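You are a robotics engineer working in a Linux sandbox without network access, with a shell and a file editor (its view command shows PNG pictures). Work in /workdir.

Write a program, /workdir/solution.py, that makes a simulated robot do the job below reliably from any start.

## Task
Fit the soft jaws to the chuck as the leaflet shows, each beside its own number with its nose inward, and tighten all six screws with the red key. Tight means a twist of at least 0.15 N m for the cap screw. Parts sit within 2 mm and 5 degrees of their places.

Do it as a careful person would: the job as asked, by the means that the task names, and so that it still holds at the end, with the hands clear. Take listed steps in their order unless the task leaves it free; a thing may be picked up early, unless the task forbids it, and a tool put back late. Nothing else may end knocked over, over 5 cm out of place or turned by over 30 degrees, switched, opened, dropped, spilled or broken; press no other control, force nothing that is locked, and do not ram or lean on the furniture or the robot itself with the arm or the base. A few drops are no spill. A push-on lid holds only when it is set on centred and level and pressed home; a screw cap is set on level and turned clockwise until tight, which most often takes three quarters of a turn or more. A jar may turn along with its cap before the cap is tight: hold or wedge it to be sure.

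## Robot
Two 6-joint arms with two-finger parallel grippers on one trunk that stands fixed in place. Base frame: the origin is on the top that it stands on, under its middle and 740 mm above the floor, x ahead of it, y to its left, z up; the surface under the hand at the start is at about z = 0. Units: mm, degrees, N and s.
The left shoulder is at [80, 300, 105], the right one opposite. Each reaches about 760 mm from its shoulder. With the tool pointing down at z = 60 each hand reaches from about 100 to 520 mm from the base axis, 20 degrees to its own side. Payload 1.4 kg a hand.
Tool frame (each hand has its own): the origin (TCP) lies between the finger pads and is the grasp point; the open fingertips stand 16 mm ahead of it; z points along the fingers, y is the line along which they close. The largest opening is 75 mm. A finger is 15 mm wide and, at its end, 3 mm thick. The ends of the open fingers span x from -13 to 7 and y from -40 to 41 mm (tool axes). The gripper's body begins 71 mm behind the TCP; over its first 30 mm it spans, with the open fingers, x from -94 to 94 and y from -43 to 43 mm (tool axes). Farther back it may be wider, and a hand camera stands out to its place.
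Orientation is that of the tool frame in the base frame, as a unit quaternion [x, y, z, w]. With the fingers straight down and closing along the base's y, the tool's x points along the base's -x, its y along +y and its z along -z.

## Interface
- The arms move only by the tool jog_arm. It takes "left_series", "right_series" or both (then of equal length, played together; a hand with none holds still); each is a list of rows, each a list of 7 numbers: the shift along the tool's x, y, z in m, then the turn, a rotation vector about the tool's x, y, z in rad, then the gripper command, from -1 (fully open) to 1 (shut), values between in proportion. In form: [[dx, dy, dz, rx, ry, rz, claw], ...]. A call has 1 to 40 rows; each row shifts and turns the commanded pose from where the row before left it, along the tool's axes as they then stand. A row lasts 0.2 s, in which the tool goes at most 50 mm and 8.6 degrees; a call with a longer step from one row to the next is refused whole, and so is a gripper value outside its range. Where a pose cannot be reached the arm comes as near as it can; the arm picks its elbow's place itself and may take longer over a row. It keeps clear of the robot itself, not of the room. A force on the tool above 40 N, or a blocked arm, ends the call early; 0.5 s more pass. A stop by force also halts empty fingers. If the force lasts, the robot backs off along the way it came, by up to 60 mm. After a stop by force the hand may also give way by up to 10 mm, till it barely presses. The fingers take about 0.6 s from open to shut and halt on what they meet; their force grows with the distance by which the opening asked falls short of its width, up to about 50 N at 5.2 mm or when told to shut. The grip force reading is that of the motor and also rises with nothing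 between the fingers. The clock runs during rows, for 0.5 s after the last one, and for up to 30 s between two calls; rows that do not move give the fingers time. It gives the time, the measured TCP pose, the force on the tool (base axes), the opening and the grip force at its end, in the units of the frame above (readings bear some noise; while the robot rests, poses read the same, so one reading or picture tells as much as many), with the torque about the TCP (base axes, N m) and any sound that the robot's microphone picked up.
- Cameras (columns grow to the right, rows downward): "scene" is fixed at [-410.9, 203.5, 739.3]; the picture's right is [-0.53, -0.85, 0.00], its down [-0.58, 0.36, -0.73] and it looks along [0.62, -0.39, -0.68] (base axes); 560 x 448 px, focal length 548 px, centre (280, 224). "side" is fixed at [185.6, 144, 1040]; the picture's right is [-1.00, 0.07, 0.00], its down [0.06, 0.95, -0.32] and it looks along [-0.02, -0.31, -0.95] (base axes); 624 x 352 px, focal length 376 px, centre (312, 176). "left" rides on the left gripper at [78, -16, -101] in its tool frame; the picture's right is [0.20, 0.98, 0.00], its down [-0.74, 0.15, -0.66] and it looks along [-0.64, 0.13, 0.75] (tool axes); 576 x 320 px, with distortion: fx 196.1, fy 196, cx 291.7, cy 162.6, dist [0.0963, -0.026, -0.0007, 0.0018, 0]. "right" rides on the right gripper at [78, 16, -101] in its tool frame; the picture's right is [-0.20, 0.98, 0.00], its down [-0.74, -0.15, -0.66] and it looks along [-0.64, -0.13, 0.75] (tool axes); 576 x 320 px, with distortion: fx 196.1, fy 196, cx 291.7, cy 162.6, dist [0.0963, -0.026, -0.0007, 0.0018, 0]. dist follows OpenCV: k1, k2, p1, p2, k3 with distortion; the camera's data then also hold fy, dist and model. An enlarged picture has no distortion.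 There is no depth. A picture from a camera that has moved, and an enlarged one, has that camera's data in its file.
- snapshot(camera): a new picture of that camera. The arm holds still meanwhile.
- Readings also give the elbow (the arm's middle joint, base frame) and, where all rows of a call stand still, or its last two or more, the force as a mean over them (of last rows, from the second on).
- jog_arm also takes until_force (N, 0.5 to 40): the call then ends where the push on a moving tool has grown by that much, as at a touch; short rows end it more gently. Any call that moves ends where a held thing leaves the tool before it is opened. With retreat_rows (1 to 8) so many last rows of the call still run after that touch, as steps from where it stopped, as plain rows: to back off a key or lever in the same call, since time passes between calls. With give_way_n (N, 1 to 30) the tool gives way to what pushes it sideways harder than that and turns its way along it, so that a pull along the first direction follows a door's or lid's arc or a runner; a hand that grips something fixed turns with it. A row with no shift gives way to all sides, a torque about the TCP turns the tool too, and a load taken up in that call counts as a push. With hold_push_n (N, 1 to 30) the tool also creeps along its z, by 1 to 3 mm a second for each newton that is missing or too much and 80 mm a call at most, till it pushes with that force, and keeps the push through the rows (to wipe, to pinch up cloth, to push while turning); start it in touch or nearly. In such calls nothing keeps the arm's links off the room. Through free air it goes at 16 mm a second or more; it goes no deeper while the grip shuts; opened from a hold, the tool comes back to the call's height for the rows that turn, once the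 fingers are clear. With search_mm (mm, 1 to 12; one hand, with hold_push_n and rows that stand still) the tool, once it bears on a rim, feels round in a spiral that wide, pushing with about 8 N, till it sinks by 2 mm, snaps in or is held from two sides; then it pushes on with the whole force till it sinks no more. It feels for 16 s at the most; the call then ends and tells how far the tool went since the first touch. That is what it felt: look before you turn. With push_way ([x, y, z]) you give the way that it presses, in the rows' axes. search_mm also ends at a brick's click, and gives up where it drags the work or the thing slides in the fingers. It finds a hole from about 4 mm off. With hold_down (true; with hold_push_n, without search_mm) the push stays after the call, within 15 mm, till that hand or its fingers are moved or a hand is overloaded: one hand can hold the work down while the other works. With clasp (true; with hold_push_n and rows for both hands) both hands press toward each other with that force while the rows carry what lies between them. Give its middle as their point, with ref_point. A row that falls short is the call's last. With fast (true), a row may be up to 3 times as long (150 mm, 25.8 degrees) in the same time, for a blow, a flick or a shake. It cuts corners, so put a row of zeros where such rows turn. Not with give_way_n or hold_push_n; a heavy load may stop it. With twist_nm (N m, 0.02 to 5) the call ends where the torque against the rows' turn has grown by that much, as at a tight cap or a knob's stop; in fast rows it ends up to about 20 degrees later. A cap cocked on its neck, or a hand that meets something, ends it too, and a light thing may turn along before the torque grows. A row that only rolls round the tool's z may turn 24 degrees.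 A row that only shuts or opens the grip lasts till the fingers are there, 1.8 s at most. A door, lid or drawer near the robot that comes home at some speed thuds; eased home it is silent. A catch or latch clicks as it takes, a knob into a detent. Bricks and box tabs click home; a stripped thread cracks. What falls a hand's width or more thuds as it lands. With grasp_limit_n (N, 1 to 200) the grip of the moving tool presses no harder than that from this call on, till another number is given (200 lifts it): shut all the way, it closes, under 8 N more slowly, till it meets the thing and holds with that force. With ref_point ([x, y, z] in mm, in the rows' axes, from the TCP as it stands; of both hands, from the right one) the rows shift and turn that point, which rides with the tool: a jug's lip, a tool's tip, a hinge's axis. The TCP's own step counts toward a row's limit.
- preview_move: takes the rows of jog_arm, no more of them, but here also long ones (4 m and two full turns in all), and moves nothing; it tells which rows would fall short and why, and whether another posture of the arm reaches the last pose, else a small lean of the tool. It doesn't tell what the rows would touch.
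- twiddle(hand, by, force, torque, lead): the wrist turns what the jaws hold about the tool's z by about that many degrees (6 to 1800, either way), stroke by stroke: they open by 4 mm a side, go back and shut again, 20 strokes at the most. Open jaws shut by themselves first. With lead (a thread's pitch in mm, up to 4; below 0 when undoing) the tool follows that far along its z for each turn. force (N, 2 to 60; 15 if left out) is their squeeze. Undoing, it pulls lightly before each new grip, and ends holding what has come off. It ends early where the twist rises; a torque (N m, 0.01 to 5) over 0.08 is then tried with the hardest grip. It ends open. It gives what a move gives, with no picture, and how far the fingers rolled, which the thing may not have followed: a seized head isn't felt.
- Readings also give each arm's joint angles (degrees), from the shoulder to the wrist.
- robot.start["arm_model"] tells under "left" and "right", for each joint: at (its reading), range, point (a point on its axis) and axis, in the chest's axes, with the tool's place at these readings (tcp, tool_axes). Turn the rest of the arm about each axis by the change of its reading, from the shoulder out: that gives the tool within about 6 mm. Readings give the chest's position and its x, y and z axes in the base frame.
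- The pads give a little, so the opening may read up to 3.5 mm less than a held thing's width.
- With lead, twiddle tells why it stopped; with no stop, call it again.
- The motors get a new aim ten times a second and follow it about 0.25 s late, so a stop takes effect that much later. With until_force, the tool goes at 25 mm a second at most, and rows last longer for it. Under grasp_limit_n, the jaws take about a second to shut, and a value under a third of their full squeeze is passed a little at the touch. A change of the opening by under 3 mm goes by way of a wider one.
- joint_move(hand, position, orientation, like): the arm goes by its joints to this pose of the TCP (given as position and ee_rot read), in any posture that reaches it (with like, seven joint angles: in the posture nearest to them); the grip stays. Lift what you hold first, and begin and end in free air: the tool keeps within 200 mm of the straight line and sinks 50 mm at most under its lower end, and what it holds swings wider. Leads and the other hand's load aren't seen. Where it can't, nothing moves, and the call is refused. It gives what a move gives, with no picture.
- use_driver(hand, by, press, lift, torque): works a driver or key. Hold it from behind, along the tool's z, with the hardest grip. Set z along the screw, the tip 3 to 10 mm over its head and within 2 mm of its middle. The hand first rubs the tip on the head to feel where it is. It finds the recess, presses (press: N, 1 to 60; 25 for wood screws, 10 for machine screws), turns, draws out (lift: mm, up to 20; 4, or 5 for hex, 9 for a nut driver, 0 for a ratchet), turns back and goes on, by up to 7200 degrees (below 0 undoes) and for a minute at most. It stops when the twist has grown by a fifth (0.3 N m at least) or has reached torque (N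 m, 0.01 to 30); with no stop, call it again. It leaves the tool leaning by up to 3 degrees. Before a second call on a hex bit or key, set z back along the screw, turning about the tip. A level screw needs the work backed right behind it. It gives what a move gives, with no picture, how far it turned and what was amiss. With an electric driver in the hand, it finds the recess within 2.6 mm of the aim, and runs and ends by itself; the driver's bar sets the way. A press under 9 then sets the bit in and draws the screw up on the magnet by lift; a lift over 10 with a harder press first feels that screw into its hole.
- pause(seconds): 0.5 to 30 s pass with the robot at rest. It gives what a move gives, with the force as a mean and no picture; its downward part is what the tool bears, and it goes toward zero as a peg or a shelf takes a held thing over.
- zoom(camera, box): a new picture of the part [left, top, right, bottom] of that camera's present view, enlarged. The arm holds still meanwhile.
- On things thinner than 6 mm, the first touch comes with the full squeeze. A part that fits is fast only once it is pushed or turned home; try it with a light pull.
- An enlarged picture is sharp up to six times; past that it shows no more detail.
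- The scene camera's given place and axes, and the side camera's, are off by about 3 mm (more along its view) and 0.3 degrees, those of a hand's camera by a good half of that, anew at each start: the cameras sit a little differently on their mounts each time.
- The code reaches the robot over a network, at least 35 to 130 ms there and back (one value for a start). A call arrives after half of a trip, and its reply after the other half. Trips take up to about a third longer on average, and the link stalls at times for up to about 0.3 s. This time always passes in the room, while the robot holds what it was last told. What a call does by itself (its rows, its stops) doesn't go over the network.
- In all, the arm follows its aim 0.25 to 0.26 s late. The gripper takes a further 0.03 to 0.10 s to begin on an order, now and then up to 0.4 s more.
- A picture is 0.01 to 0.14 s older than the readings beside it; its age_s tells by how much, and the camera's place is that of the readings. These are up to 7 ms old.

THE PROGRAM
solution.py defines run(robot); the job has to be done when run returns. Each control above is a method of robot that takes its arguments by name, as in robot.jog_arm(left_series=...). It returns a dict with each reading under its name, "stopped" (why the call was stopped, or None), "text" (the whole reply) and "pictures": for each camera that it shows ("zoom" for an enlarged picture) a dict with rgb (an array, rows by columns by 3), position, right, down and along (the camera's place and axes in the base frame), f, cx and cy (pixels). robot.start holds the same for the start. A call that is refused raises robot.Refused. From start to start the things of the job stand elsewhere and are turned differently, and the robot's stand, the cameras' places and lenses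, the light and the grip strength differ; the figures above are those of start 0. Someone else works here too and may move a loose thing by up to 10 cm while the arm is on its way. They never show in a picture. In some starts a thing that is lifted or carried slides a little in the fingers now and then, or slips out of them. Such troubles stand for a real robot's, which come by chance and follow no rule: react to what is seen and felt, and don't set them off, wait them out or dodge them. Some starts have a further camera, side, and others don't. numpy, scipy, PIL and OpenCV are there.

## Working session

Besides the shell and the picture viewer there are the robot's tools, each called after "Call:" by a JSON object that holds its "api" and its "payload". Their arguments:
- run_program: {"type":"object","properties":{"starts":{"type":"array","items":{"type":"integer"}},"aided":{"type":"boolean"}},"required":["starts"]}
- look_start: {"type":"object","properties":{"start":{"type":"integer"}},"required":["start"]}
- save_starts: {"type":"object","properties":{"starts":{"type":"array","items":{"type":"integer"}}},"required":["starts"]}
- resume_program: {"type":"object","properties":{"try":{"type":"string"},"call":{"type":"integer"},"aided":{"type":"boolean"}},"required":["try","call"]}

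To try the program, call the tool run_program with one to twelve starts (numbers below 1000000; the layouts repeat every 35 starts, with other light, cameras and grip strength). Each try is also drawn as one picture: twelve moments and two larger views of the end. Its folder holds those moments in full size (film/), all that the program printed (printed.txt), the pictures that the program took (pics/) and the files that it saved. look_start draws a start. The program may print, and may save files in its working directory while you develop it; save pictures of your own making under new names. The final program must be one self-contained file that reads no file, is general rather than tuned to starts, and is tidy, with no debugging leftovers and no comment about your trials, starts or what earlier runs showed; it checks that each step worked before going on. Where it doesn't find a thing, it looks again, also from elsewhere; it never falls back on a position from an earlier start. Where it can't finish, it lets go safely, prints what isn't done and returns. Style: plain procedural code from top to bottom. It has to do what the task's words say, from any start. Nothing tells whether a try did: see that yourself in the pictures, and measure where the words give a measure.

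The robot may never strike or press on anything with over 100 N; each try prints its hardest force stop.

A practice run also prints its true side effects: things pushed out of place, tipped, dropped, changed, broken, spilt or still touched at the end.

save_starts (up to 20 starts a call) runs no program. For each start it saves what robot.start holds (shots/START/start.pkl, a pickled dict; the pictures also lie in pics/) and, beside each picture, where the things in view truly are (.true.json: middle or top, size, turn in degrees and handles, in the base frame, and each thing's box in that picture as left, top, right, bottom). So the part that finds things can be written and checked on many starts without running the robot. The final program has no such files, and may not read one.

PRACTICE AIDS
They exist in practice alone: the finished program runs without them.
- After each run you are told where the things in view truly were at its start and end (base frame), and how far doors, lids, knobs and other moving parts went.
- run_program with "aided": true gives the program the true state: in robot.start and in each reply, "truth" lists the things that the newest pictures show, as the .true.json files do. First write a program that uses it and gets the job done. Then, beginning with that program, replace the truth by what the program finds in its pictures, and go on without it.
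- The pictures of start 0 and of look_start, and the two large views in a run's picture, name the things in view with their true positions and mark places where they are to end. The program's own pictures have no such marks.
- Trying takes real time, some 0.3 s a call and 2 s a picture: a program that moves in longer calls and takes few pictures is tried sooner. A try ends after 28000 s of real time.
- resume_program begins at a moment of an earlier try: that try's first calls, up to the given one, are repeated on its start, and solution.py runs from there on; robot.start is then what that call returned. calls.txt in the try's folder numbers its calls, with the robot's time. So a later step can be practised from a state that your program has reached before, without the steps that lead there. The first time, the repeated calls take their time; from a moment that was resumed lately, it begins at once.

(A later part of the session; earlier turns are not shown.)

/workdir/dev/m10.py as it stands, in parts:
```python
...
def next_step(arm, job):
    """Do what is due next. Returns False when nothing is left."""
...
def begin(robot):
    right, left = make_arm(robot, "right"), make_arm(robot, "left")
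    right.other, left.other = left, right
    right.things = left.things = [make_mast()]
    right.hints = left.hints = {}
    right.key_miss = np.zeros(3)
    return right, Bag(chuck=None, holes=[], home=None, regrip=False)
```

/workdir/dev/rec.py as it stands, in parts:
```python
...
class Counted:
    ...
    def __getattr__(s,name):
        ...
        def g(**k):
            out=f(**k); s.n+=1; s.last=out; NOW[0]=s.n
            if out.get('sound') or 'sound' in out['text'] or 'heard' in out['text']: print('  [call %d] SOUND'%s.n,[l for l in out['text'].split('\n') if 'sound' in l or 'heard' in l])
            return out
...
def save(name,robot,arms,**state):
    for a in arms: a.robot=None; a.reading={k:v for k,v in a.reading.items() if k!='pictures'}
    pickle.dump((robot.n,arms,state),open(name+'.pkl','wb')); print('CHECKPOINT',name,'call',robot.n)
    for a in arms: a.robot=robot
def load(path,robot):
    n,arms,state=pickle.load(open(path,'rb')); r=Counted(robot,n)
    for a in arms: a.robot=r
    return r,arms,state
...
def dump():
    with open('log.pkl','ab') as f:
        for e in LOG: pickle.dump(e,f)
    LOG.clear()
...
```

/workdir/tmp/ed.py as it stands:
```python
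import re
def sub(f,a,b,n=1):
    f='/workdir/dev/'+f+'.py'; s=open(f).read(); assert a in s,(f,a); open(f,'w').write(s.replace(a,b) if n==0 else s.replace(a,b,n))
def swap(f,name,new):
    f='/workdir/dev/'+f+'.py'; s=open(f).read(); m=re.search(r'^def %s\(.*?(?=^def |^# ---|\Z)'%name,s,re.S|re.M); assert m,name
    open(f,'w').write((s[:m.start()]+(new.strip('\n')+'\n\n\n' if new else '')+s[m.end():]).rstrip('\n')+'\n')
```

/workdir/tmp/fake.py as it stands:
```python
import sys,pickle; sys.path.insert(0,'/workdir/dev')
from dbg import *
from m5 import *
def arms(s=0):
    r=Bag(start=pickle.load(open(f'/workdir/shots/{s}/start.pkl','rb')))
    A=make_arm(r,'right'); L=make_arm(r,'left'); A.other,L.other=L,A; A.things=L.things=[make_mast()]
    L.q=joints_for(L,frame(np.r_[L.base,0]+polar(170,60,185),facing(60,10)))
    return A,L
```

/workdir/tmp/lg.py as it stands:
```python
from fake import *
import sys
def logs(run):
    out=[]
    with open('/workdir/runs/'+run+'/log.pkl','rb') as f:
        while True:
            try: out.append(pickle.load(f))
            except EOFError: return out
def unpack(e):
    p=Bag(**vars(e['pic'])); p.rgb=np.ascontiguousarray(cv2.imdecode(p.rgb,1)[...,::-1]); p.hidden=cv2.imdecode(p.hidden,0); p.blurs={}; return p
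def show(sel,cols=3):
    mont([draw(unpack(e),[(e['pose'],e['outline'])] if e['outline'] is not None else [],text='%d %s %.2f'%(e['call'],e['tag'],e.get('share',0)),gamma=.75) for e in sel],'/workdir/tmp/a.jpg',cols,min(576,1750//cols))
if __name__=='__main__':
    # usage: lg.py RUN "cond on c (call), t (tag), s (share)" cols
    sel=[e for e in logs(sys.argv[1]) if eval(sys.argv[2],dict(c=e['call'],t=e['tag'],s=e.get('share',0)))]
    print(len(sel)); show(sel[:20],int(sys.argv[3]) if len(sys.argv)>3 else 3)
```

Call:
{"api": "run_program", "payload": {"starts": [46,62,36,35]}}

```text
start 46: the program ran to its end; ended at 274 s after 235 calls; force stops 0; side effects: none; picture: runs/030_start46/film.png
truly, at the start (base frame, mm): soft jaw middle [92.0, 101.0, 15.0], turned 137.0 degrees; soft jaw middle [-73.0, 142.0, 15.0], turned -127.0 degrees; soft jaw middle [106.0, -39.0, 15.0], turned 31.0 degrees; cap screw middle [238.0, -201.0, 24.0], turned 102.0 degrees; cap screw middle [267.0, -266.0, 18.0], turned 113.0 degrees; cap screw middle [333.0, -386.0, 18.0], turned 1.0 degrees; cap screw middle [382.0, -219.0, 24.0], turned 45.0 degrees; cap screw middle [414.0, -251.0, 24.0], turned 45.0 degrees; cap screw middle [445.0, -283.0, 24.0], turned 45.0 degrees; t-handle hex key middle [544.0, -332.0, 65.0], turned -45.0 degrees; chuck leaflet middle [431.0, 55.0, 133.0], turned -41.0 degrees; g clamp middle [127.0, 523.0, 13.0], turned -60.0 degrees
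truly, at the end (base frame, mm): soft jaw middle [277.0, -77.0, 77.0], turned 45.0 degrees; soft jaw middle [-73.0, 142.0, 15.0], turned -127.0 degrees; soft jaw middle [256.0, -155.0, 77.0], turned -75.0 degrees; cap screw middle [238.0, -201.0, 24.0], turned 102.0 degrees; cap screw middle [267.0, -266.0, 18.0], turned 113.0 degrees; cap screw middle [382.0, -219.0, 24.0], turned 45.0 degrees; cap screw middle [414.0, -251.0, 24.0], turned 45.0 degrees; cap screw middle [445.0, -283.0, 24.0], turned 45.0 degrees
 0.33  0.59  0.32]
   down [-0.61 -0.46 -0.84 -0.64  0.24 -0.03]
   rubbed [-0.48 -0.41 -1.02 -0.7  -0.08 -0.03]
seated 0.96 0.83 [-0.04 -0.52 -0.82 -0.33 -0.97 -0.11]
== step 1 at 211 s cpu 38
CHECKPOINT s1 call 187
jaw merits [0, 1] [ 1.57 -9.  ] [ 1.57 -9.  ]
jaw hover 0.89 85 [-1.51 -0.06  6.71  0.35  0.76  0.55]
grasp jaw 25.8 55.1
in hand 0.88 57 [-0.45 -2.13  0.51 -0.28  0.84  0.2 ] [0.29 0.21 0.2  0.39 0.25 0.21] gap 25.8
in hand 0.96 65 [-0.1   0.17 -0.08  0.38  0.11 -0.23] [0.24 0.2  0.18 0.36 0.23 0.22] gap 25.9
chuck 0.92 95 [ 0.08 -0.48  0.35  0.72 -0.46  0.28]
   down [ 0.82 -1.08 -1.13  0.7  -0.66 -0.06]
   rubbed [ 0.68 -0.64 -0.98  0.29 -0.73 -0.19]
seated 0.96 0.92 [-0.04 -0.07 -0.79  0.08 -0.95 -0.4 ]
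== step 2 at 242 s cpu 38
CHECKPOINT s2 call 208
jaw merits [1] [-9.] [-9.]
lookout left [142.37   1.14 195.  ] 81 <lambda> 6.5 of 6.7
left sight 0.0 0 [-0.  0.  0.  0.  0.  0.]
cal 0.0 0 [-0.  0.  0.] [-145.93   -4.38   76.63 -171.12  -66.28 -144.93]
TROUBLE no free way for the left arm
== step 3 at 259 s cpu 42
CHECKPOINT s3 call 216
jaw merits [1] [-9.] [-9.]
lookout left [156.57   5.43 195.  ] 81 <lambda> 5.5 of 5.9
left sight 0.0 0 [-0.  0.  0.  0.  0.  0.]
cal 0.0 0 [-0.  0.  0.] [-127.92    5.23   94.93 -171.45  -57.48 -145.93]
cal 0.0 0 [-0.  0.  0.] [-127.69    5.51   99.1  -171.02  -53.12 -145.22]
cal 0.0 0 [-0.  0.  0.] [-126.34   -2.71  106.79 -163.81  -35.29 -139.21]
cal 0.0 0 [-0.  0.  0.] [-127.79   -5.89  104.7   179.9   -39.51 -116.2 ]
cal 0.0 0 [-0.  0.  0.] [-127.03   -9.84  102.39  170.2   -48.25  -97.1 ]
cal 0.0 0 [-0.  0.  0.] [-127.03  -11.31  103.64  168.82  -52.44  -94.62]
Traceback (most recent call last):
  File "solution.py", line 11, in run
    if not next_step(A,job): break
           ~~~~~~~~~^^^^^^^
  File "/workdir/dev/m10.py", line 43, in next_step
    fit_a_jaw(arm, job.chuck)
    ~~~~~~~~~^^^^^^^^^^^^^^^^
  File "/workdir/dev/m8.py", line 141, in fit_a_jaw
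    return fetch_jaw(right.other, jaw, seat_of(chuck, jaw.number))
  File "/workdir/dev/m8.py", line 158, in fetch_jaw
    calibrate_on(left, jaw, 0, (20, 0, 95), 6)
    ~~~~~~~~~~~~^^^^^^^^^^^^^^^^^^^^^^^^^^^^^^
  File "/workdir/dev/m5.py", line 141, in calibrate_on
    dbg("calibrated", misfit, arm.bias / DEG, arm.sag / DEG, between(arm.stated_mount, arm.mount) / [1, 1, 1, DEG, DEG, DEG], thing.pose[:3, 3], yaw_of(thing.pose))
                      ^^^^^^
UnboundLocalError: cannot access local variable 'misfit' where it is not associated with a value

start 62: the program ran to its end; ended at 643 s after 759 calls; force stops 0; side effects: none; picture: runs/030_start62/film.png
truly, at the start (base frame, mm): soft jaw middle [165.0, -8.0, 15.0], turned 93.0 degrees; soft jaw middle [301.0, 149.0, 15.0], turned 46.0 degrees; soft jaw middle [294.0, -63.0, 15.0], turned -35.0 degrees; cap screw middle [434.0, -373.0, 18.0], turned 12.0 degrees; cap screw middle [547.0, -284.0, 5.0], turned -107.0 degrees; cap screw middle [430.0, -486.0, 18.0], turned 115.0 degrees; cap screw middle [541.0, -262.0, 5.0], turned -158.0 degrees; cap screw middle [590.0, -357.0, 24.0], turned 45.0 degrees; cap screw middle [648.0, -359.0, 18.0], turned -97.0 degrees; g clamp middle [304.0, 417.0, 13.0], turned -60.0 degrees; chuck leaflet middle [618.0, -69.0, 133.0], turned -45.0 degrees
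truly, at the end (base frame, mm): soft jaw middle [454.0, -183.0, 77.0], turned 45.0 degrees; soft jaw middle [376.0, -204.0, 77.0], turned 165.0 degrees; soft jaw middle [432.0, -261.0, 77.0], turned -75.0 degrees; cap screw middle [434.0, -373.0, 18.0], turned 12.0 degrees; cap screw middle [547.0, -284.0, 5.0], turned -107.0 degrees; cap screw middle [432.0, -256.0, 81.0], turned 146.0 degrees; cap screw middle [541.0, -262.0, 5.0], turned -158.0 degrees; cap screw middle [590.0, -357.0, 24.0], turned 45.0 degrees; cap screw middle [648.0, -359.0, 18.0], turned -97.0 degrees; g clamp middle [304.0, 417.0, 13.0], turned -60.0 degrees; t-handle hex key middle [721.0, -438.0, 65.0], turned -45.0 degrees; chuck leaflet middle [618.0, -69.0, 133.0], turned -45.0 degrees; duct tape middle [-14.0, 750.0, 24.0], turned -45.0 degrees
1.  ] gap 11.7
in hand 0.83 30 [ 0.37 -0.04 -0.31 -0.13  0.08 -0.  ] [0.5  0.08 0.6  0.3  0.85 1.  ] gap 11.5
jaw 2.0 0.94 114 [ 1.09 -0.29 -0.46 -0.01 -0.81  0.67]
   feel 0 [-0.44 -0.99 -6.64]
   deeper [ -0.02  -2.11 -11.13]
   release [  0.42  -2.24 -21.44]
   in hole 0.43 13 [-4.99 -2.91  1.59 -3.37 -2.22 -0.01]
== step 7 at 733 s cpu 146
CHECKPOINT s7 call 722
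pick 1.9 [ 442.16 -364.98   -0.99] [-10.15  18.75 101.8   41.96  -1.05  -9.75] angle 20 30
screw? [ 442.27 -365.     16.51] score 0.91 share 0.93 n 50 dark 0.75 tilt 0 sunk 0 [ 442.85 -365.25   15.61]
TROUBLE the screw isn't where it was seen
== step 8 at 739 s cpu 148
CHECKPOINT s8 call 727
lookout right [ 369.98 -303.3   195.  ] 39 spot_screws 31.3 of 31.8
screw? [ 448.9  -369.63   20.  ] score 0.92 share 0.94 n 51 dark 0.31 tilt 1 sunk 0 [ 442.42 -364.85   16.65]
pick 1.9 [ 442.23 -364.79   -0.85] [-10.16  19.03 101.33  42.44  -1.12  -9.73] angle 20 30
screw? [ 442.42 -364.85   16.65] score 0.90 share 0.96 n 52 dark 0.74 tilt 0 sunk 0 [ 442.74 -364.57   15.8 ]
TROUBLE the screw isn't where it was seen
== step 9 at 747 s cpu 149
CHECKPOINT s9 call 735
lookout right [ 369.93 -306.7   195.  ] 39 spot_screws 29.9 of 30.8
screw? [ 449.25 -371.25   20.  ] score 0.92 share 0.93 n 50 dark 0.32 tilt 0 sunk 0 [ 442.86 -365.25   16.6 ]
pick 1.9 [ 442.77 -365.23   -0.9 ] [-10.18  18.8  101.72  41.91  -1.07  -9.77] angle 20 30
screw? [ 442.86 -365.25   16.6 ] score 0.90 share 0.96 n 52 dark 0.73 tilt 0 sunk 0 [ 442.71 -364.82   15.69]
TROUBLE the screw isn't where it was seen
== step 10 at 757 s cpu 151
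CHECKPOINT s10 call 743
lookout right [ 369.97 -304.37  195.  ] 39 spot_screws 30.2 of 31.5
screw? [ 449.27 -371.08   20.  ] score 0.92 share 0.94 n 51 dark 0.32 tilt 1 sunk 0 [ 442.59 -365.04   16.56]
pick 1.9 [ 442.42 -365.02   -0.94] [-10.13  18.98 101.44  42.28  -1.01  -9.74] angle 20 30
screw? [ 442.59 -365.04   16.56] score 0.90 share 0.96 n 54 dark 0.75 tilt 0 sunk 0 [ 442.91 -364.97   15.84]
TROUBLE the screw isn't where it was seen
== step 11 at 765 s cpu 153
CHECKPOINT s11 call 751
lookout right [ 426.67 -200.24  195.  ] 40 spot_screws 28.4 of 29.7
screw? [ 448.25 -372.58   20.  ] score 0.93 share 0.95 n 53 dark 0.23 tilt 0 sunk 0 [ 443.   -363.93   16.2 ]
pick 1.9 [ 442.95 -363.93   -1.29] [ -9.97  18.69 101.98  41.62  -0.99  -9.58] angle 20 30
screw? [ 443.   -363.93   16.2 ] score 0.92 share 0.94 n 51 dark 0.73 tilt 0 sunk 0 [ 442.85 -365.31   15.62]
TROUBLE the screw isn't where it was seen

start 36: the program ran to its end; ended at 641 s after 402 calls; force stops 0; side effects: none; picture: runs/030_start36/film.png
truly, at the start (base frame, mm): soft jaw middle [199.0, -69.0, 15.0], turned 177.0 degrees; soft jaw middle [184.0, 120.0, 15.0], turned 107.0 degrees; soft jaw middle [295.0, 20.0, 15.0], turned 133.0 degrees; cap screw middle [439.0, -322.0, 16.0], turned -16.0 degrees; cap screw middle [370.0, -396.0, 18.0], turned -167.0 degrees; cap screw middle [433.0, -461.0, 18.0], turned 34.0 degrees; cap screw middle [426.0, -242.0, 18.0], turned -93.0 degrees; cap screw middle [520.0, -286.0, 24.0], turned 45.0 degrees; cap screw middle [646.0, -213.0, 18.0], turned -124.0 degrees; chuck leaflet middle [512.0, 200.0, 133.0], turned -40.0 degrees; t-handle hex key middle [651.0, -368.0, 65.0], turned -45.0 degrees; g clamp middle [233.0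, 488.0, 13.0], turned -60.0 degrees
truly, at the end (base frame, mm): soft jaw middle [383.0, -112.0, 77.0], turned 45.0 degrees; soft jaw middle [305.0, -133.0, 77.0], turned 165.0 degrees; soft jaw middle [328.0, -199.0, 69.0], turned -74.0 degrees; cap screw middle [439.0, -322.0, 16.0], turned -16.0 degrees; cap screw middle [309.0, -134.0, 81.0], turned -118.0 degrees; cap screw middle [284.0, -127.0, 81.0], turned 86.0 degrees; cap screw middle [398.0, -97.0, 81.0], turned -39.0 degrees; cap screw middle [380.0, -115.0, 81.0], turned 73.0 degrees; cap screw middle [326.0, -196.0, 68.0], turned -75.0 degrees; g clamp middle [233.0, 488.0, 13.0], turned -60.0 degrees; t-handle hex key middle [651.0, -368.0, 65.0], turned -45.0 degrees; chuck leaflet middle [512.0, 200.0, 133.0], turned -40.0 degrees
.  ] score 0.93 share 0.96 n 52 dark 0.49 tilt 1 sunk 0 [ 375.55 -395.25   16.67]
pick 1.98 [ 375.32 -395.3    -0.83] [-16.66   6.76 116.39  39.13  -0.36  -3.22] angle 20 30
screw? [ 375.55 -395.25   16.67] score 0.91 share 0.91 n 49 dark 0.60 tilt 1 sunk 0 [ 376.12 -395.96   15.84]
at grasp [-0.32 -1.01 -0.13 -0.17 -0.    0.28]
grasp screw 11.5 52.5
in hand 0.88 30 [ 1.    0.05  0.19 -0.61  1.08 -0.  ] [0.68 0.11 0.63 0.47 2.43 1.  ] gap 11.5
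in hand 0.85 28 [ 0.68 -0.09 -0.48 -0.09 -0.14  0.  ] [0.7  0.11 0.67 0.49 2.49 1.  ] gap 11.5
jaw 2.0 0.92 131 [-1.24  0.3   0.73  0.38  0.32  0.11]
   feel 0 [-0.1   0.24 -4.96]
   deeper [  0.86  -0.16 -10.63]
   release [  1.18  -0.1  -21.96]
   in hole 0.47 14 [-1.18 -0.97 -2.67 -2.79  2.36 -0.05]
== step 13 at 518 s cpu 27
CHECKPOINT s13 call 333
pick 1.95 [ 437.59 -459.92   -1.31] [-21.72  23.31  95.28  44.27   7.91  20.38] angle 20 30
screw? [ 437.57 -459.8    16.19] score 0.92 share 0.95 n 53 dark 0.37 tilt 1 sunk 0 [ 439.04 -461.51   15.66]
at grasp [ 0.85 -0.81 -0.25 -0.09 -0.29 -0.04]
grasp screw 11.7 53.2
in hand 1.0 33 [ 1.06  1.27  0.29  1.11 -2.84  0.  ] [0.52 0.1  0.6  0.35 0.88 1.  ] gap 11.7
in hand 0.79 26 [ 0.07 -0.1   0.02 -0.2  -0.23 -0.  ] [0.62 0.12 0.72 0.43 0.99 1.  ] gap 11.7
jaw 1.92 0.87 61 [-1.43  0.6   0.36  0.3  -0.07  0.17]
   feel 0 [-0.47  0.16  1.65]
   feel 1 [-0.12 -0.08  1.76]
   feel 2 [ 0.57 -0.08 -8.03]
   deeper [  1.5   -0.91 -11.67]
   release [  2.22  -1.75 -20.78]
   in hole 0.5 15 [-0.8  -0.23 -4.93 -1.16  5.06 -0.28]
== step 14 at 570 s cpu 28
CHECKPOINT s14 call 368
pick 1.79 [ 651.84 -211.1    -1.43] [ 8.65 48.04 62.9  29.52  0.46 -0.55] angle 40 30
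screw? [ 651.53 -211.19   16.06] score 0.92 share 0.97 n 56 dark 0.48 tilt 0 sunk 0 [ 652.73 -210.76   15.53]
at grasp [-1.52  0.77 -0.65 -0.04 -0.21  0.03]
grasp screw 11.9 52.4
in hand 0.86 36 [ 2.45 -0.86 -1.43 -0.99  4.63 -0.  ] [0.68 0.11 0.18 0.4  2.47 1.  ] gap 11.9
in hand 0.88 37 [ 0.55 -0.08 -0.18 -0.15  0.08  0.  ] [0.64 0.1  0.16 0.39 2.46 1.  ] gap 11.9
jaw 2.0 0.83 105 [ 0.78 -0.1  -1.3   0.6  -0.38  0.25]
   feel 0 [ 0.33 -1.21  1.06]
   feel 1 [ 1.12 -1.23  1.37]
   feel 2 [ 1.52 -1.02 -1.64]
   feel 3 [-6.75 -2.49 -6.75]
   deeper [-10.11  -3.67  -9.01]
   release [ -9.73  -2.87 -19.2 ]
   in hole 0.0 0 [-0.63  3.75  0.87  0.    0.    0.  ]
== step 15 at 619 s cpu 29
CHECKPOINT s15 call 402
TROUBLE a screw is out of reach
== step 16 at 620 s cpu 30
CHECKPOINT s16 call 402
TROUBLE a screw is out of reach

start 35: the program ran to its end; ended at 1043 s after 639 calls; force stops 0; side effects: none; picture: runs/030_start35/film.png
truly, at the start (base frame, mm): soft jaw middle [39.0, -126.0, 15.0], turned -144.0 degrees; soft jaw middle [42.0, 139.0, 15.0], turned -179.0 degrees; soft jaw middle [192.0, 49.0, 15.0], turned -83.0 degrees; cap screw middle [251.0, -306.0, 18.0], turned 11.0 degrees; cap screw middle [414.0, -322.0, 24.0], turned 45.0 degrees; cap screw middle [418.0, -374.0, 18.0], turned 105.0 degrees; cap screw middle [435.0, -181.0, 18.0], turned -167.0 degrees; cap screw middle [497.0, -248.0, 18.0], turned 69.0 degrees; cap screw middle [548.0, -228.0, 18.0], turned 71.0 degrees; chuck leaflet middle [458.0, 91.0, 133.0], turned -54.0 degrees; g clamp middle [163.0, 488.0, 13.0], turned -60.0 degrees
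truly, at the end (base frame, mm): soft jaw middle [116.0, -185.0, 13.0], turned 146.0 degrees; soft jaw middle [234.0, -133.0, 77.0], turned 165.0 degrees; soft jaw middle [291.0, -190.0, 77.0], turned -75.0 degrees; cap screw middle [251.0, -306.0, 18.0], turned 11.0 degrees; cap screw middle [414.0, -322.0, 24.0], turned 45.0 degrees; cap screw middle [418.0, -374.0, 18.0], turned 105.0 degrees; cap screw middle [435.0, -181.0, 18.0], turned -167.0 degrees; cap screw middle [497.0, -248.0, 18.0], turned 69.0 degrees; cap screw middle [548.0, -228.0, 18.0], turned 71.0 degrees; g clamp middle [163.0, 488.0, 13.0], turned -60.0 degrees
 22.  ] 0.29 0.24 28 [  21.78 -240.43    2.77] -97
lookout left [202.76 107.07 195.  ] -78 spot_jaws 1.9 of 5.0
lookout left [147.96  76.7  195.  ] 37 spot_jaws 1.2 of 3.6
jaw? 0 [ 102.73 -210.67   22.  ] 0.62 0.38 38 [ 105.27 -194.72   -0.44] 78
jaw? 0 [  84.19 -174.22   22.  ] 0.65 0.37 37 [ 105.24 -201.05   -4.04] 79
TROUBLE a jaw isn't found
== step 9 at 722 s cpu 68
CHECKPOINT s9 call 590
lookout right [ 300.   -299.75  195.  ] -80 spot_jaws 99.4 of 225.0
jaw? 0 [  82.16 -180.57   22.  ] 0.6 0.37 48 [  86.55 -175.83  -10.54] -35
jaw? 0 [  93.6  -176.28   22.  ] 0.57 0.37 48 [  85.33 -174.64  -12.02] -35
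lookout right [278.97 -80.57 195.  ] -42 spot_jaws 67.1 of 139.4
lookout right [ 180.08 -179.67  195.  ] 33 spot_jaws 30.3 of 90.4
lookout right [ 229.53 -130.12  195.  ] 75 spot_jaws 19.0 of 64.5
jaw? 0 [  94.76 -180.01   22.  ] 0.53 0.18 23 [  80.81 -179.51   -5.56] -23
jaw? 0 [  79.8  -180.41   22.  ] 0.48 0.22 21 [  91.25 -173.83    2.18] 40
jaw? 0 [  89.88 -187.33   22.  ] 0.52 0.21 26 [  84.55 -176.74    2.69] -20
lookout right [328.42 -31.02 195.  ] -3 spot_jaws 15.2 of 50.5
lookout right [121.88 -68.11 195.  ] -80 spot_jaws 16.6 of 42.5
jaw? 0 [  88.26 -184.33   22.  ] 0.46 0.27 33 [  96.25 -176.77    5.47] 147
jaw? 0 [  78.34 -177.81   22.  ] 0.53 0.22 27 [  93.43 -184.07   -3.53] 135
jaw? 0 [  83.82 -169.98   22.  ] 0.53 0.22 27 [  79.01 -175.06    7.94] -97
lookout right [ 359.35 -219.45  195.  ] 36 spot_jaws 10.4 of 28.5
lookout right [ 388.89 -109.66  195.  ] -3 spot_jaws 6.7 of 20.3
lookout right [179.78 -92.03 195.  ] -40 spot_jaws 4.9 of 17.1
lookout left [200.   105.06 195.  ] 78 spot_jaws 75.2 of 113.0
lookout left [ 83.77  61.18 195.  ] -78 spot_jaws 22.4 of 47.6
jaw? 0 [ 103.54 -208.68   22.  ] 0.62 0.32 32 [ 108.89 -212.93   -5.81] 125
jaw? 0 [  78.14 -187.31   22.  ] 0.55 0.22 32 [ 101.57 -205.97   -9.25] -55
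lookout left [-92.06 114.32 195.  ] 37 spot_jaws 16.8 of 28.1
lookout left [ 83.77  61.18 195.  ] -37 spot_jaws 7.7 of 15.0
jaw? 0 [  77.45 -179.1    22.  ] 0.57 0.23 23 [  96.77 -193.89    0.05] 108
jaw? 0 [ 102.57 -209.39   22.  ] 0.63 0.31 45 [ 101.2  -205.17   -8.01] -33
lookout left [200.   105.06 195.  ] 37 spot_jaws 3.5 of 9.4
jaw? 0 [ 113.93 -207.98   22.  ] 0.43 0.24 30 [ 127.79 -196.06    2.35] 70
lookout left [144.77  75.47 195.  ] 78 spot_jaws 2.6 of 7.0
jaw? 0 [  99.34 -216.58   22.  ] 0.64 0.28 26 [ 100.6  -209.48   -6.87] 70
lookout left [200.   105.06 195.  ] -78 spot_jaws 1.5 of 5.1
TROUBLE a jaw isn't found
```

```bash
cd /workdir; grep -v "^cal \|^leaf\|CHECK" runs/030_start35/printed.txt | cut -c1-170 | awk '/step 5 at/{exit} {print}' | grep -v "jaw? . .* 0\.[0-4][0-9]* [0-9]* \[" | head -120
```

```text
calibrated 1.2193802888281164 [-0.   -0.21 -0.07  4.52 -0.11  2.55] [-0.    0.01  0.07  0.25 -0.14 -0.  ] [-0.34 -0.2  -4.41 -0.1  -0.17 -0.11] [ 260.03 -141.15   55.5 ] 
lookout right [ 133.68 -146.79  195.  ] 33 spot_tools 111.7 of 265.1
jaw? 2 [172.98  15.79  22.  ] 0.88 0.94 137 [174.1   43.22   1.01] 97
key? [ 221.58 -100.72  110.  ] 0.51 0.24 25 [ 244.39 -122.65    9.14] 122
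key? [ 287.15 -292.56  110.  ] 0.55 0.28 27 [ 272.94 -268.41    4.38] -55
key? [ 240.74 -247.32  110.  ] 0.53 0.33 30 [ 259.78 -261.77   15.07] -61
block? [ 377.04 -303.95   20.  ] 0.35 0.28 24 [ 371.97 -334.41   -0.1 ] 135
block? [ 106.49 -397.77   20.  ] 0.28 0.32 7 [  81.86 -377.51   -0.  ] 98
lookout right [ 316.04 -125.23  195.  ] -3 spot_tools 71.4 of 171.3
key? [ 537.27 -342.12  110.  ] 0.82 0.97 96 [ 564.3  -367.35    6.69] -45
block? [ 400.68 -243.62   20.  ] 0.41 0.16 15 [ 411.63 -232.12   -0.32] 140
lookout right [ 216.45 -118.    195.  ] 75 spot_tools 36.4 of 118.5
block? [ 399.27 -281.53   20.  ] 0.53 0.49 43 [ 376.32 -264.11    0.34] 135
block? [  27.76 -209.41   20.  ] 0.26 0.22 10 [  30.11 -185.25    0.15] 90
lookout right [ 352.55 -197.45  195.  ] 36 spot_tools 24.7 of 91.0
block? [ 362.04 -286.06   20.  ] 0.48 0.5 48 [ 378.74 -267.87    0.63] 135
lookout right [194.35 -20.62 195.  ] -83 spot_tools 26.4 of 72.5
jaw? 0 [   0.26 -122.48   22.  ] 0.88 0.9 114 [  12.76 -125.42    2.42] 36
jaw? 1 [ 12.09 130.05  22.  ] 0.87 0.87 110 [ 11.42 144.07   4.99] 1
lookout right [104.49 -64.16 195.  ] -80 spot_tools 13.8 of 52.3
lookout right [224.69  42.46 195.  ] -3 spot_tools 11.0 of 42.1
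lookout right [ 418.61 -174.29  195.  ] -3 spot_tools 10.4 of 37.0
block? [ 449.79 -292.16   20.  ] 0.39 0.26 11 [ 439.17 -300.19   -0.07] 47
lookout right [ 188.92 -410.82  195.  ] 33 spot_tools 12.8 of 30.5
lookout right [373.85 -85.76 195.  ] -3 spot_tools 5.1 of 19.2
block? [ 466.69 -296.32   20.  ] 0.32 0.2 8 [ 454.54 -284.96   -0.37] 115
lookout right [  91.51 -132.95  195.  ] -3 spot_tools 5.4 of 17.0
block? [ 379.85 -242.5    20.  ] 0.4 0.27 19 [ 360.   -230.24   -0.02] 118
lookout right [194.35 -20.62 195.  ] -42 spot_tools 3.3 of 13.5
lookout right [ 150.38 -156.02  195.  ] -3 spot_screws 92.3 of 176.4
screw? [ 423.35 -176.35   20.  ] score 0.94 share 0.97 n 56 dark 0.39 tilt 1 sunk 0 [ 413.39 -178.     16.32]
screw? [ 411.63 -325.65   20.  ] score 0.66 share 0.39 n 22 dark 0.29 tilt 84 sunk 0 [ 412.86 -324.07    5.67]
screw? [ 485.52 -244.94   20.  ] score 0.94 share 0.93 n 54 dark 0.46 tilt 1 sunk 0 [ 472.97 -245.09   16.27]
screw? [ 249.62 -263.94   20.  ] score 0.44 share 0.19 n 10 dark 0.91 tilt 0 sunk 0 [ 240.66 -268.03   17.14]
screw? [ 238.06 -303.9    20.  ] score 0.60 share 0.54 n 7 dark 0.93 tilt 84 sunk 0 [ 235.91 -301.6     5.11]
screw? [ 407.25 -377.91   20.  ] score 0.63 share 0.66 n 37 dark 0.57 tilt 82 sunk 0 [ 404.86 -374.08    5.9 ]
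screw? [ 402.   -371.18   20.  ] score 0.92 share 0.93 n 54 dark 0.44 tilt 0 sunk 0 [ 394.   -368.84   16.11]
screw? [ 131.88 -143.7    20.  ] score 0.57 share 0.23 n 10 dark 1.01 tilt 0 sunk 0 [ 128.21 -149.42   17.59]
screw? [251.93 -24.96  20.  ] score 0.60 share 0.14 n 8 dark 0.99 tilt 0 sunk 0 [239.57 -37.23  23.3 ]
screw? [ 376.96 -358.65   20.  ] score 0.54 share 0.29 n 17 dark 1.19 tilt 1 sunk 0 [ 394.77 -363.86   17.92]
lookout right [130.64 -70.63 195.  ] 75 spot_screws 48.6 of 99.6
screw? [248.64 -14.45  20.  ] score 0.58 share 0.31 n 18 dark 1.01 tilt 84 sunk 0 [256.18 -14.57   5.18]
screw? [  95.59 -446.59   20.  ] score 0.44 share 0.38 n 21 dark 0.37 tilt 87 sunk 0 [ 104.15 -451.95    5.24]
screw? [ 128.47 -135.67   20.  ] score 0.61 share 0.15 n 7 dark 1.00 tilt 0 sunk 0 [ 127.31 -132.94   17.58]
screw? [ 229.54 -302.79   20.  ] score 0.73 share 1.00 n 42 dark 0.30 tilt 1 sunk 0 [ 228.8  -298.89   17.38]
screw? [240.08 -59.26  20.  ] score 0.66 share 0.32 n 19 dark 0.77 tilt 85 sunk 0 [258.52 -57.53  11.03]
screw? [ 102.   -416.75   20.  ] score 0.39 share 0.14 n 8 dark 0.39 tilt 1 sunk 0 [ 103.24 -432.22   17.27]
screw? [  51.82 -401.87   20.  ] score 0.23 share 0.00 n 0 dark 1.00 tilt 0 sunk 0 [  49.32 -389.37   17.5 ]
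lookout right [ 334.01 -155.02  195.  ] 36 spot_screws 31.9 of 59.4
screw? [ 404.83 -330.62   20.  ] score 0.76 share 0.57 n 32 dark 0.55 tilt 0 sunk 0 [ 397.12 -322.16   17.78]
screw? [ 377.35 -141.99   20.  ] score 0.63 share 0.27 n 14 dark 0.89 tilt 1 sunk 0 [ 373.21 -139.68   17.17]
screw? [ 536.   -227.88   20.  ] score 0.94 share 0.98 n 57 dark 0.47 tilt 1 sunk 0 [ 526.86 -224.72   16.48]
== step 0 at 123 s cpu 22
jaw merits [2, 0, 1] [1.7  1.69 1.38] [1.7  1.69 1.43]
jaw hover 0.94 108 [ 2.3   4.41  2.06  0.37 -0.59  0.37]
grasp jaw 25.9 50.3
in hand 0.99 81 [-0.74 -0.49 -0.13  0.39 -0.51 -0.14] [0.18 0.2  0.2  0.38 0.16 0.19] gap 25.9
in hand 0.95 78 [-0.05  0.09  0.01  0.14  0.09 -0.01] [0.18 0.22 0.2  0.41 0.17 0.22] gap 25.9
chuck 0.95 113 [ 0.23 -1.01 -0.17  0.33 -0.25 -0.15]
   down [ 0.76  0.52 -0.72  0.21 -0.02  0.02]
   rubbed [ 0.67  0.79 -0.62  0.13  0.07  0.03]
seated 0.93 0.99 [-0.91  0.49  0.45 -0.17  0.4  -0.03]
== step 1 at 156 s cpu 22
jaw merits [0, 1] [ 1.69 -9.  ] [1.69 1.43]
jaw hover 0.93 88 [-0.97  2.58  3.11  1.9   0.32  0.42]
grasp jaw 25.9 50.0
in hand 0.44 27 [-0.69 -1.76  1.51 -0.28 -0.38  0.97] [0.7  0.65 0.43 1.08 0.74 0.82] gap 25.4
in hand 0.97 72 [  0.19   0.5  -19.59   0.71   0.37  -0.27] [0.37 0.31 0.31 0.62 0.4  0.22] gap 25.4
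in hand 0.95 74 [-0.02  0.02 -0.01 -0.02  0.01 -0.08] [0.34 0.28 0.29 0.56 0.37 0.21] gap 25.4
chuck 0.0 0 [ 0.  0.  0.  0.  0. -0.]
   down [ 182.29 -182.57  -13.79   -0.89    1.31  143.41]
   rubbed [ 182.98 -182.54  -11.32   -0.96    1.5   143.29]
STOP stopped in row 5 (right hand): the held thing left the tool; the commanded pose is now the measured one 0.0
TROUBLE the jaw slipped from the fingers
== step 2 at 181 s cpu 22
lookout right [ 63.24 -60.02 195.  ] 75 spot_jaws 41.0 of 41.8
lookout right [125.24 -69.04 195.  ] 75 spot_jaws 5.4 of 5.8
lookout right [  1.02 -67.36 195.  ] 75 spot_jaws 1.1 of 1.2
lookout right [ 148.03 -154.57  195.  ] 33 spot_jaws 115.5 of 224.4
lookout right [ 331.62 -150.6   195.  ] -3 spot_jaws 57.2 of 125.4
lookout right [ 270.29 -184.33  195.  ] -80 spot_jaws 32.0 of 83.7
lookout right [220.53 -34.8  195.  ] -42 spot_jaws 16.5 of 58.4
lookout right [ 299.95 -304.97  195.  ] 75 spot_jaws 18.1 of 48.3
lookout right [ 392.96 -116.86  195.  ] -3 spot_jaws 11.2 of 32.6
lookout right [126.91 -69.51 195.  ] -80 spot_jaws 10.1 of 26.9
lookout right [256.78  25.08 195.  ] -3 spot_jaws 6.1 of 18.5
lookout right [ 331.62 -150.6   195.  ] 36 spot_jaws 5.3 of 15.7
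lookout left [ 66.59  60.09 195.  ] -78 spot_jaws 75.2 of 111.8
lookout left [128.45  69.97 195.  ] 37 spot_jaws 23.2 of 46.9
lookout left [128.45  69.97 195.  ] 78 spot_jaws 14.4 of 27.6
lookout left [ 66.59  60.09 195.  ] -37 spot_jaws 9.7 of 16.6
jaw? 0 [ 100.53 -210.45   22.  ] 0.49 0.51 51 [ 101.14 -219.72  -16.73] -40
lookout left [ 66.59  60.09 195.  ] 0 spot_jaws 2.8 of 9.2
lookout left [185.66  95.53 195.  ] -78 spot_jaws 2.1 of 7.5
lookout left [148.42   2.88 195.  ] 81 spot_jaws 1.8 of 5.8
jaw merits [1] [-9.] [1.47]
shift right 3.206180025221223 (array([120.,  80.,   0.]), np.float64(0.0))
jaw hover 0.94 108 [ 0.51 -4.85  7.21  0.95  1.63  0.25]
grasp jaw 25.7 50.0
in hand 0.94 89 [ 0.2  -1.6  -0.39  0.35  1.95 -0.12] [0.14 0.24 0.26 0.47 0.2  0.18] gap 25.7
in hand 0.94 88 [-0.03  0.05 -0.01  0.04  0.03  0.04] [0.14 0.24 0.25 0.46 0.2  0.18] gap 25.7
set down [ 1.43 -0.91  3.59]
== step 3 at 280 s cpu 32
lookout right [ 139.87 -149.93  195.  ] 33 spot_jaws 105.8 of 223.5
lookout right [ 322.96 -135.83  195.  ] -3 spot_jaws 62.4 of 133.4
lookout right [ 263.58 -172.9   195.  ] -80 spot_jaws 32.9 of 87.2
lookout right [ 299.86 -291.72  195.  ] 75 spot_jaws 22.1 of 61.8
lookout right [271.51 -73.37 195.  ] -42 spot_jaws 15.9 of 42.4
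lookout right [319.27 -22.19 195.  ] -3 spot_jaws 9.6 of 33.5
lookout right [114.08 -66.17 195.  ] -80 spot_jaws 9.3 of 28.9
lookout right [382.34 -98.76 195.  ] -3 spot_jaws 6.4 of 21.3
lookout right [ 222.59 -250.36  195.  ] -3 spot_jaws 5.8 of 17.9
lookout left [193.42 100.5  195.  ] 78 spot_jaws 73.5 of 110.6
lookout left [137.24  72.77 195.  ] 37 spot_jaws 22.9 of 46.2
lookout left [137.24  72.77 195.  ] -78 spot_jaws 13.1 of 27.3
lookout left [ 75.8   60.52 195.  ] -37 spot_jaws 6.0 of 16.0
lookout left [-98.17 119.49 195.  ] 37 spot_jaws 6.9 of 12.0
lookout left [137.24  72.77 195.  ] 78 spot_jaws 3.1 of 7.0
lookout left [193.42 100.5  195.  ] 37 spot_jaws 1.2 of 4.8
jaw merits [1] [1.92] [2.]
```

View /workdir/runs/030_start35/film.png

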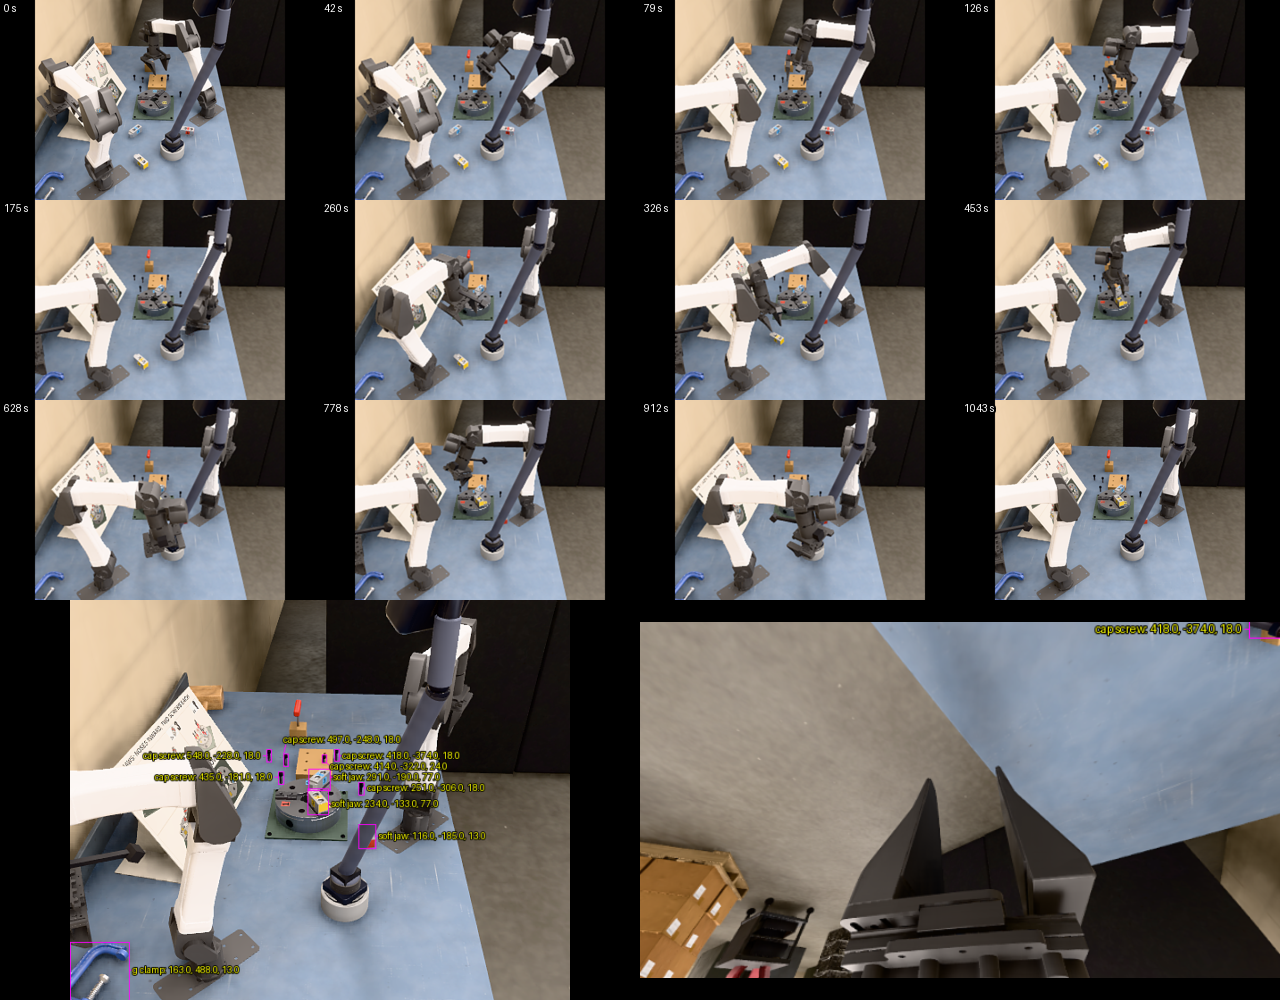

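```bash
cd /workdir; grep -n "CHECK" runs/030_start35/printed.txt | head -3; sed -n '128,150p' runs/030_start35/calls.txt | cut -c1-420; ls runs/030_start35 runs/030_start35/pics | head -30
```

```text
77:CHECKPOINT s0 call 114
88:CHECKPOINT s1 call 136
101:CHECKPOINT s2 call 158
128 154.8 s jog_arm
129 156.8 s jog_arm
130 158.8 s jog_arm
131 161.9 s jog_arm
132 162.7 s jog_arm
133 163.9 s jog_arm
134 165.5 s jog_arm
135 165.7 s zoom
136 165.8 s zoom
137 170.6 s jog_arm
138 171.8 s jog_arm
139 171.9 s zoom
140 173.2 s jog_arm
141 174.6 s jog_arm
142 175.9 s jog_arm
143 177.2 s jog_arm
144 179.0 s jog_arm
145 179.1 s zoom
146 179.3 s zoom
147 180.9 s jog_arm
148 181.1 s zoom
149 181.2 s zoom
150 182.1 s jog_arm
runs/030_start35:
calls.txt
film
film.png
log.pkl
pics
printed.txt
s0.pkl
s1.pkl
s2.pkl
s3.pkl
s4.pkl
s5.pkl
s6.pkl
s7.pkl
s8.pkl
s9.pkl
solution.py

runs/030_start35/pics:
000_left.json
000_left.png
000_right.json
000_right.png
000_scene.json
000_scene.png
000_side.json
000_side.png
004_zoom.json
004_zoom.png
```

```bash
cd /workdir; python - <<'E'
import sys; sys.path.insert(0,'/workdir/tmp')
from ed import *
sub('rec','''            if out.get('sound')''','''            open('trace.txt','a').write('#%d %s %s\\n%s\\n'%(s.n,name,{a:(len(v) if a.endswith('series') else v) for a,v in k.items()},out['text'] if name!='zoom' else ''))
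            if out.get('sound')''')
E
cat > dev/drive.py <<'E'
import sys,pickle,time,traceback,os
from m10 import *
from rec import *
def drive(robot,resume=None,steps=60,until=None,prep=None,most_bad=8):
    t0=time.time(); c0=time.process_time()
    if resume: robot,(A,L),S=load('/workdir/runs/'+resume+'.pkl',robot); job=S['job']; n0=int(resume.split('/s')[-1])+1
    else: robot=Counted(robot); A,job=begin(robot); n0=0
    if prep: prep(A,job)
    bad=0
    try:
        for n in range(n0,n0+steps):
            try:
                if not next_step(A,job): print('DONE'); break
            except (Trouble,robot.Refused) as e:
                print('TROUBLE',e); bad+=1
            print('== step %d at %.0f s cpu %.0f'%(n,time.time()-t0,time.process_time()-c0),end=' ')
            save('s%d'%n,robot,[A,A.other],job=job); dump()
            if bad>most_bad or until and until(A,job): break
    except Exception: traceback.print_exc(file=sys.stdout)
    finally: dump()
    return A,job
E
cat > solution.py <<'E'
import sys; sys.path.insert(0,'/workdir/dev')
from drive import *
def run(robot):
    drive(robot,'030_start35/s1',1)
E
```

```text
(no output)
```

Call:
{"api": "resume_program", "payload": {"try": "030_start35", "call": 136}}

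```text
start 35: the program ran to its end; ended at 206 s after 25 calls; force stops 0; side effects: none; picture: runs/031_start35/film.png
truly, at the start (base frame, mm): soft jaw middle [39.0, -126.0, 15.0], turned -144.0 degrees; soft jaw middle [42.0, 139.0, 15.0], turned -179.0 degrees; soft jaw middle [192.0, 49.0, 15.0], turned -83.0 degrees; cap screw middle [251.0, -306.0, 18.0], turned 11.0 degrees; cap screw middle [414.0, -322.0, 24.0], turned 45.0 degrees; cap screw middle [418.0, -374.0, 18.0], turned 105.0 degrees; cap screw middle [435.0, -181.0, 18.0], turned -167.0 degrees; cap screw middle [497.0, -248.0, 18.0], turned 69.0 degrees; cap screw middle [548.0, -228.0, 18.0], turned 71.0 degrees; chuck leaflet middle [458.0, 91.0, 133.0], turned -54.0 degrees; g clamp middle [163.0, 488.0, 13.0], turned -60.0 degrees
truly, at the end (base frame, mm): soft jaw middle [337.0, -135.0, 69.0], turned 44.0 degrees; soft jaw middle [42.0, 139.0, 15.0], turned -179.0 degrees; soft jaw middle [291.0, -190.0, 77.0], turned -75.0 degrees; cap screw middle [251.0, -306.0, 18.0], turned 11.0 degrees; cap screw middle [414.0, -322.0, 24.0], turned 45.0 degrees; cap screw middle [418.0, -374.0, 18.0], turned 105.0 degrees; cap screw middle [435.0, -181.0, 18.0], turned -167.0 degrees; cap screw middle [497.0, -248.0, 18.0], turned 69.0 degrees; cap screw middle [548.0, -228.0, 18.0], turned 71.0 degrees; g clamp middle [163.0, 488.0, 13.0], turned -60.0 degrees; chuck leaflet middle [458.0, 91.0, 133.0], turned -54.0 degrees; t-handle hex key middle [580.0, -368.0, 65.0], turned -45.0 degrees
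jaw merits [0, 1] [ 1.69 -9.  ] [1.69 1.43]
jaw hover 0.93 88 [-0.72  2.46  3.08  1.8   0.32  0.29]
grasp jaw 25.9 50.1
in hand 0.42 27 [-0.53 -0.12  3.41  2.68 -1.88 -0.38] [0.26 0.47 0.28 0.61 0.33 0.76] gap 25.7
in hand 1.0 77 [ -1.47   0.18 -18.28   0.85   0.2   -0.11] [0.37 0.29 0.31 0.58 0.39 0.21] gap 25.7
in hand 0.97 74 [-0.6  -0.1  -1.03 -0.19  1.73 -0.08] [0.35 0.29 0.3  0.58 0.41 0.22] gap 25.4
chuck 0.91 102 [-1.18 -0.11 -0.86  0.45 -0.5  -0.08]
   down [-1.57  0.48  1.85  0.45 -0.45 -0.02]
   rubbed [-1.56  0.76  1.73  0.62 -0.03 -0.02]
   rubbed [-1.42  0.69  1.56  0.37 -0.05 -0.44]
   rubbed [-1.07  3.88  2.21  1.2  -0.02  0.38]
   rubbed [-0.11  2.38  1.75  0.7  -0.43 -0.16]
seated 0.22 0.68 [ 1.94  0.85  0.93  1.87 -0.36 -0.2 ]
TROUBLE the jaw isn't seen on its seat
== step 2 at 35 s cpu 1 CHECKPOINT s2 call 161
```

```bash
cd /workdir; python tmp/lg.py 031_start35 "True" 3; grep -A12 "^#15[5-9]" runs/031_start35/trace.txt | grep "^#\|right_pos\|right_ft\|right_fin\|stopped\|sound" | cut -c1-200
```

```text
7
#155 jog_arm {'right_series': 12}
right_position: [314.2, -97.9, 108.2]
right_ft_force: [1.7, 1.7, 6.8]
#156 jog_arm {'right_series': 12}
right_position: [312.9, -97.6, 107.6]
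right_ft_force: [-0.7, -2.6, 3.0]
#157 jog_arm {'right_series': 1}
right_position: [314.2, -99.4, 109.1]
right_ft_force: [-0.2, 0.2, -1.5]
#158 jog_arm {'right_series': 2}
right_position: [314.4, -98.4, 110.1]
#159 jog_arm {'right_series': 5}
right_position: [314.2, -99.6, 144.2]
right_ft_force: [-2.5, -1.4, -1.4]
```

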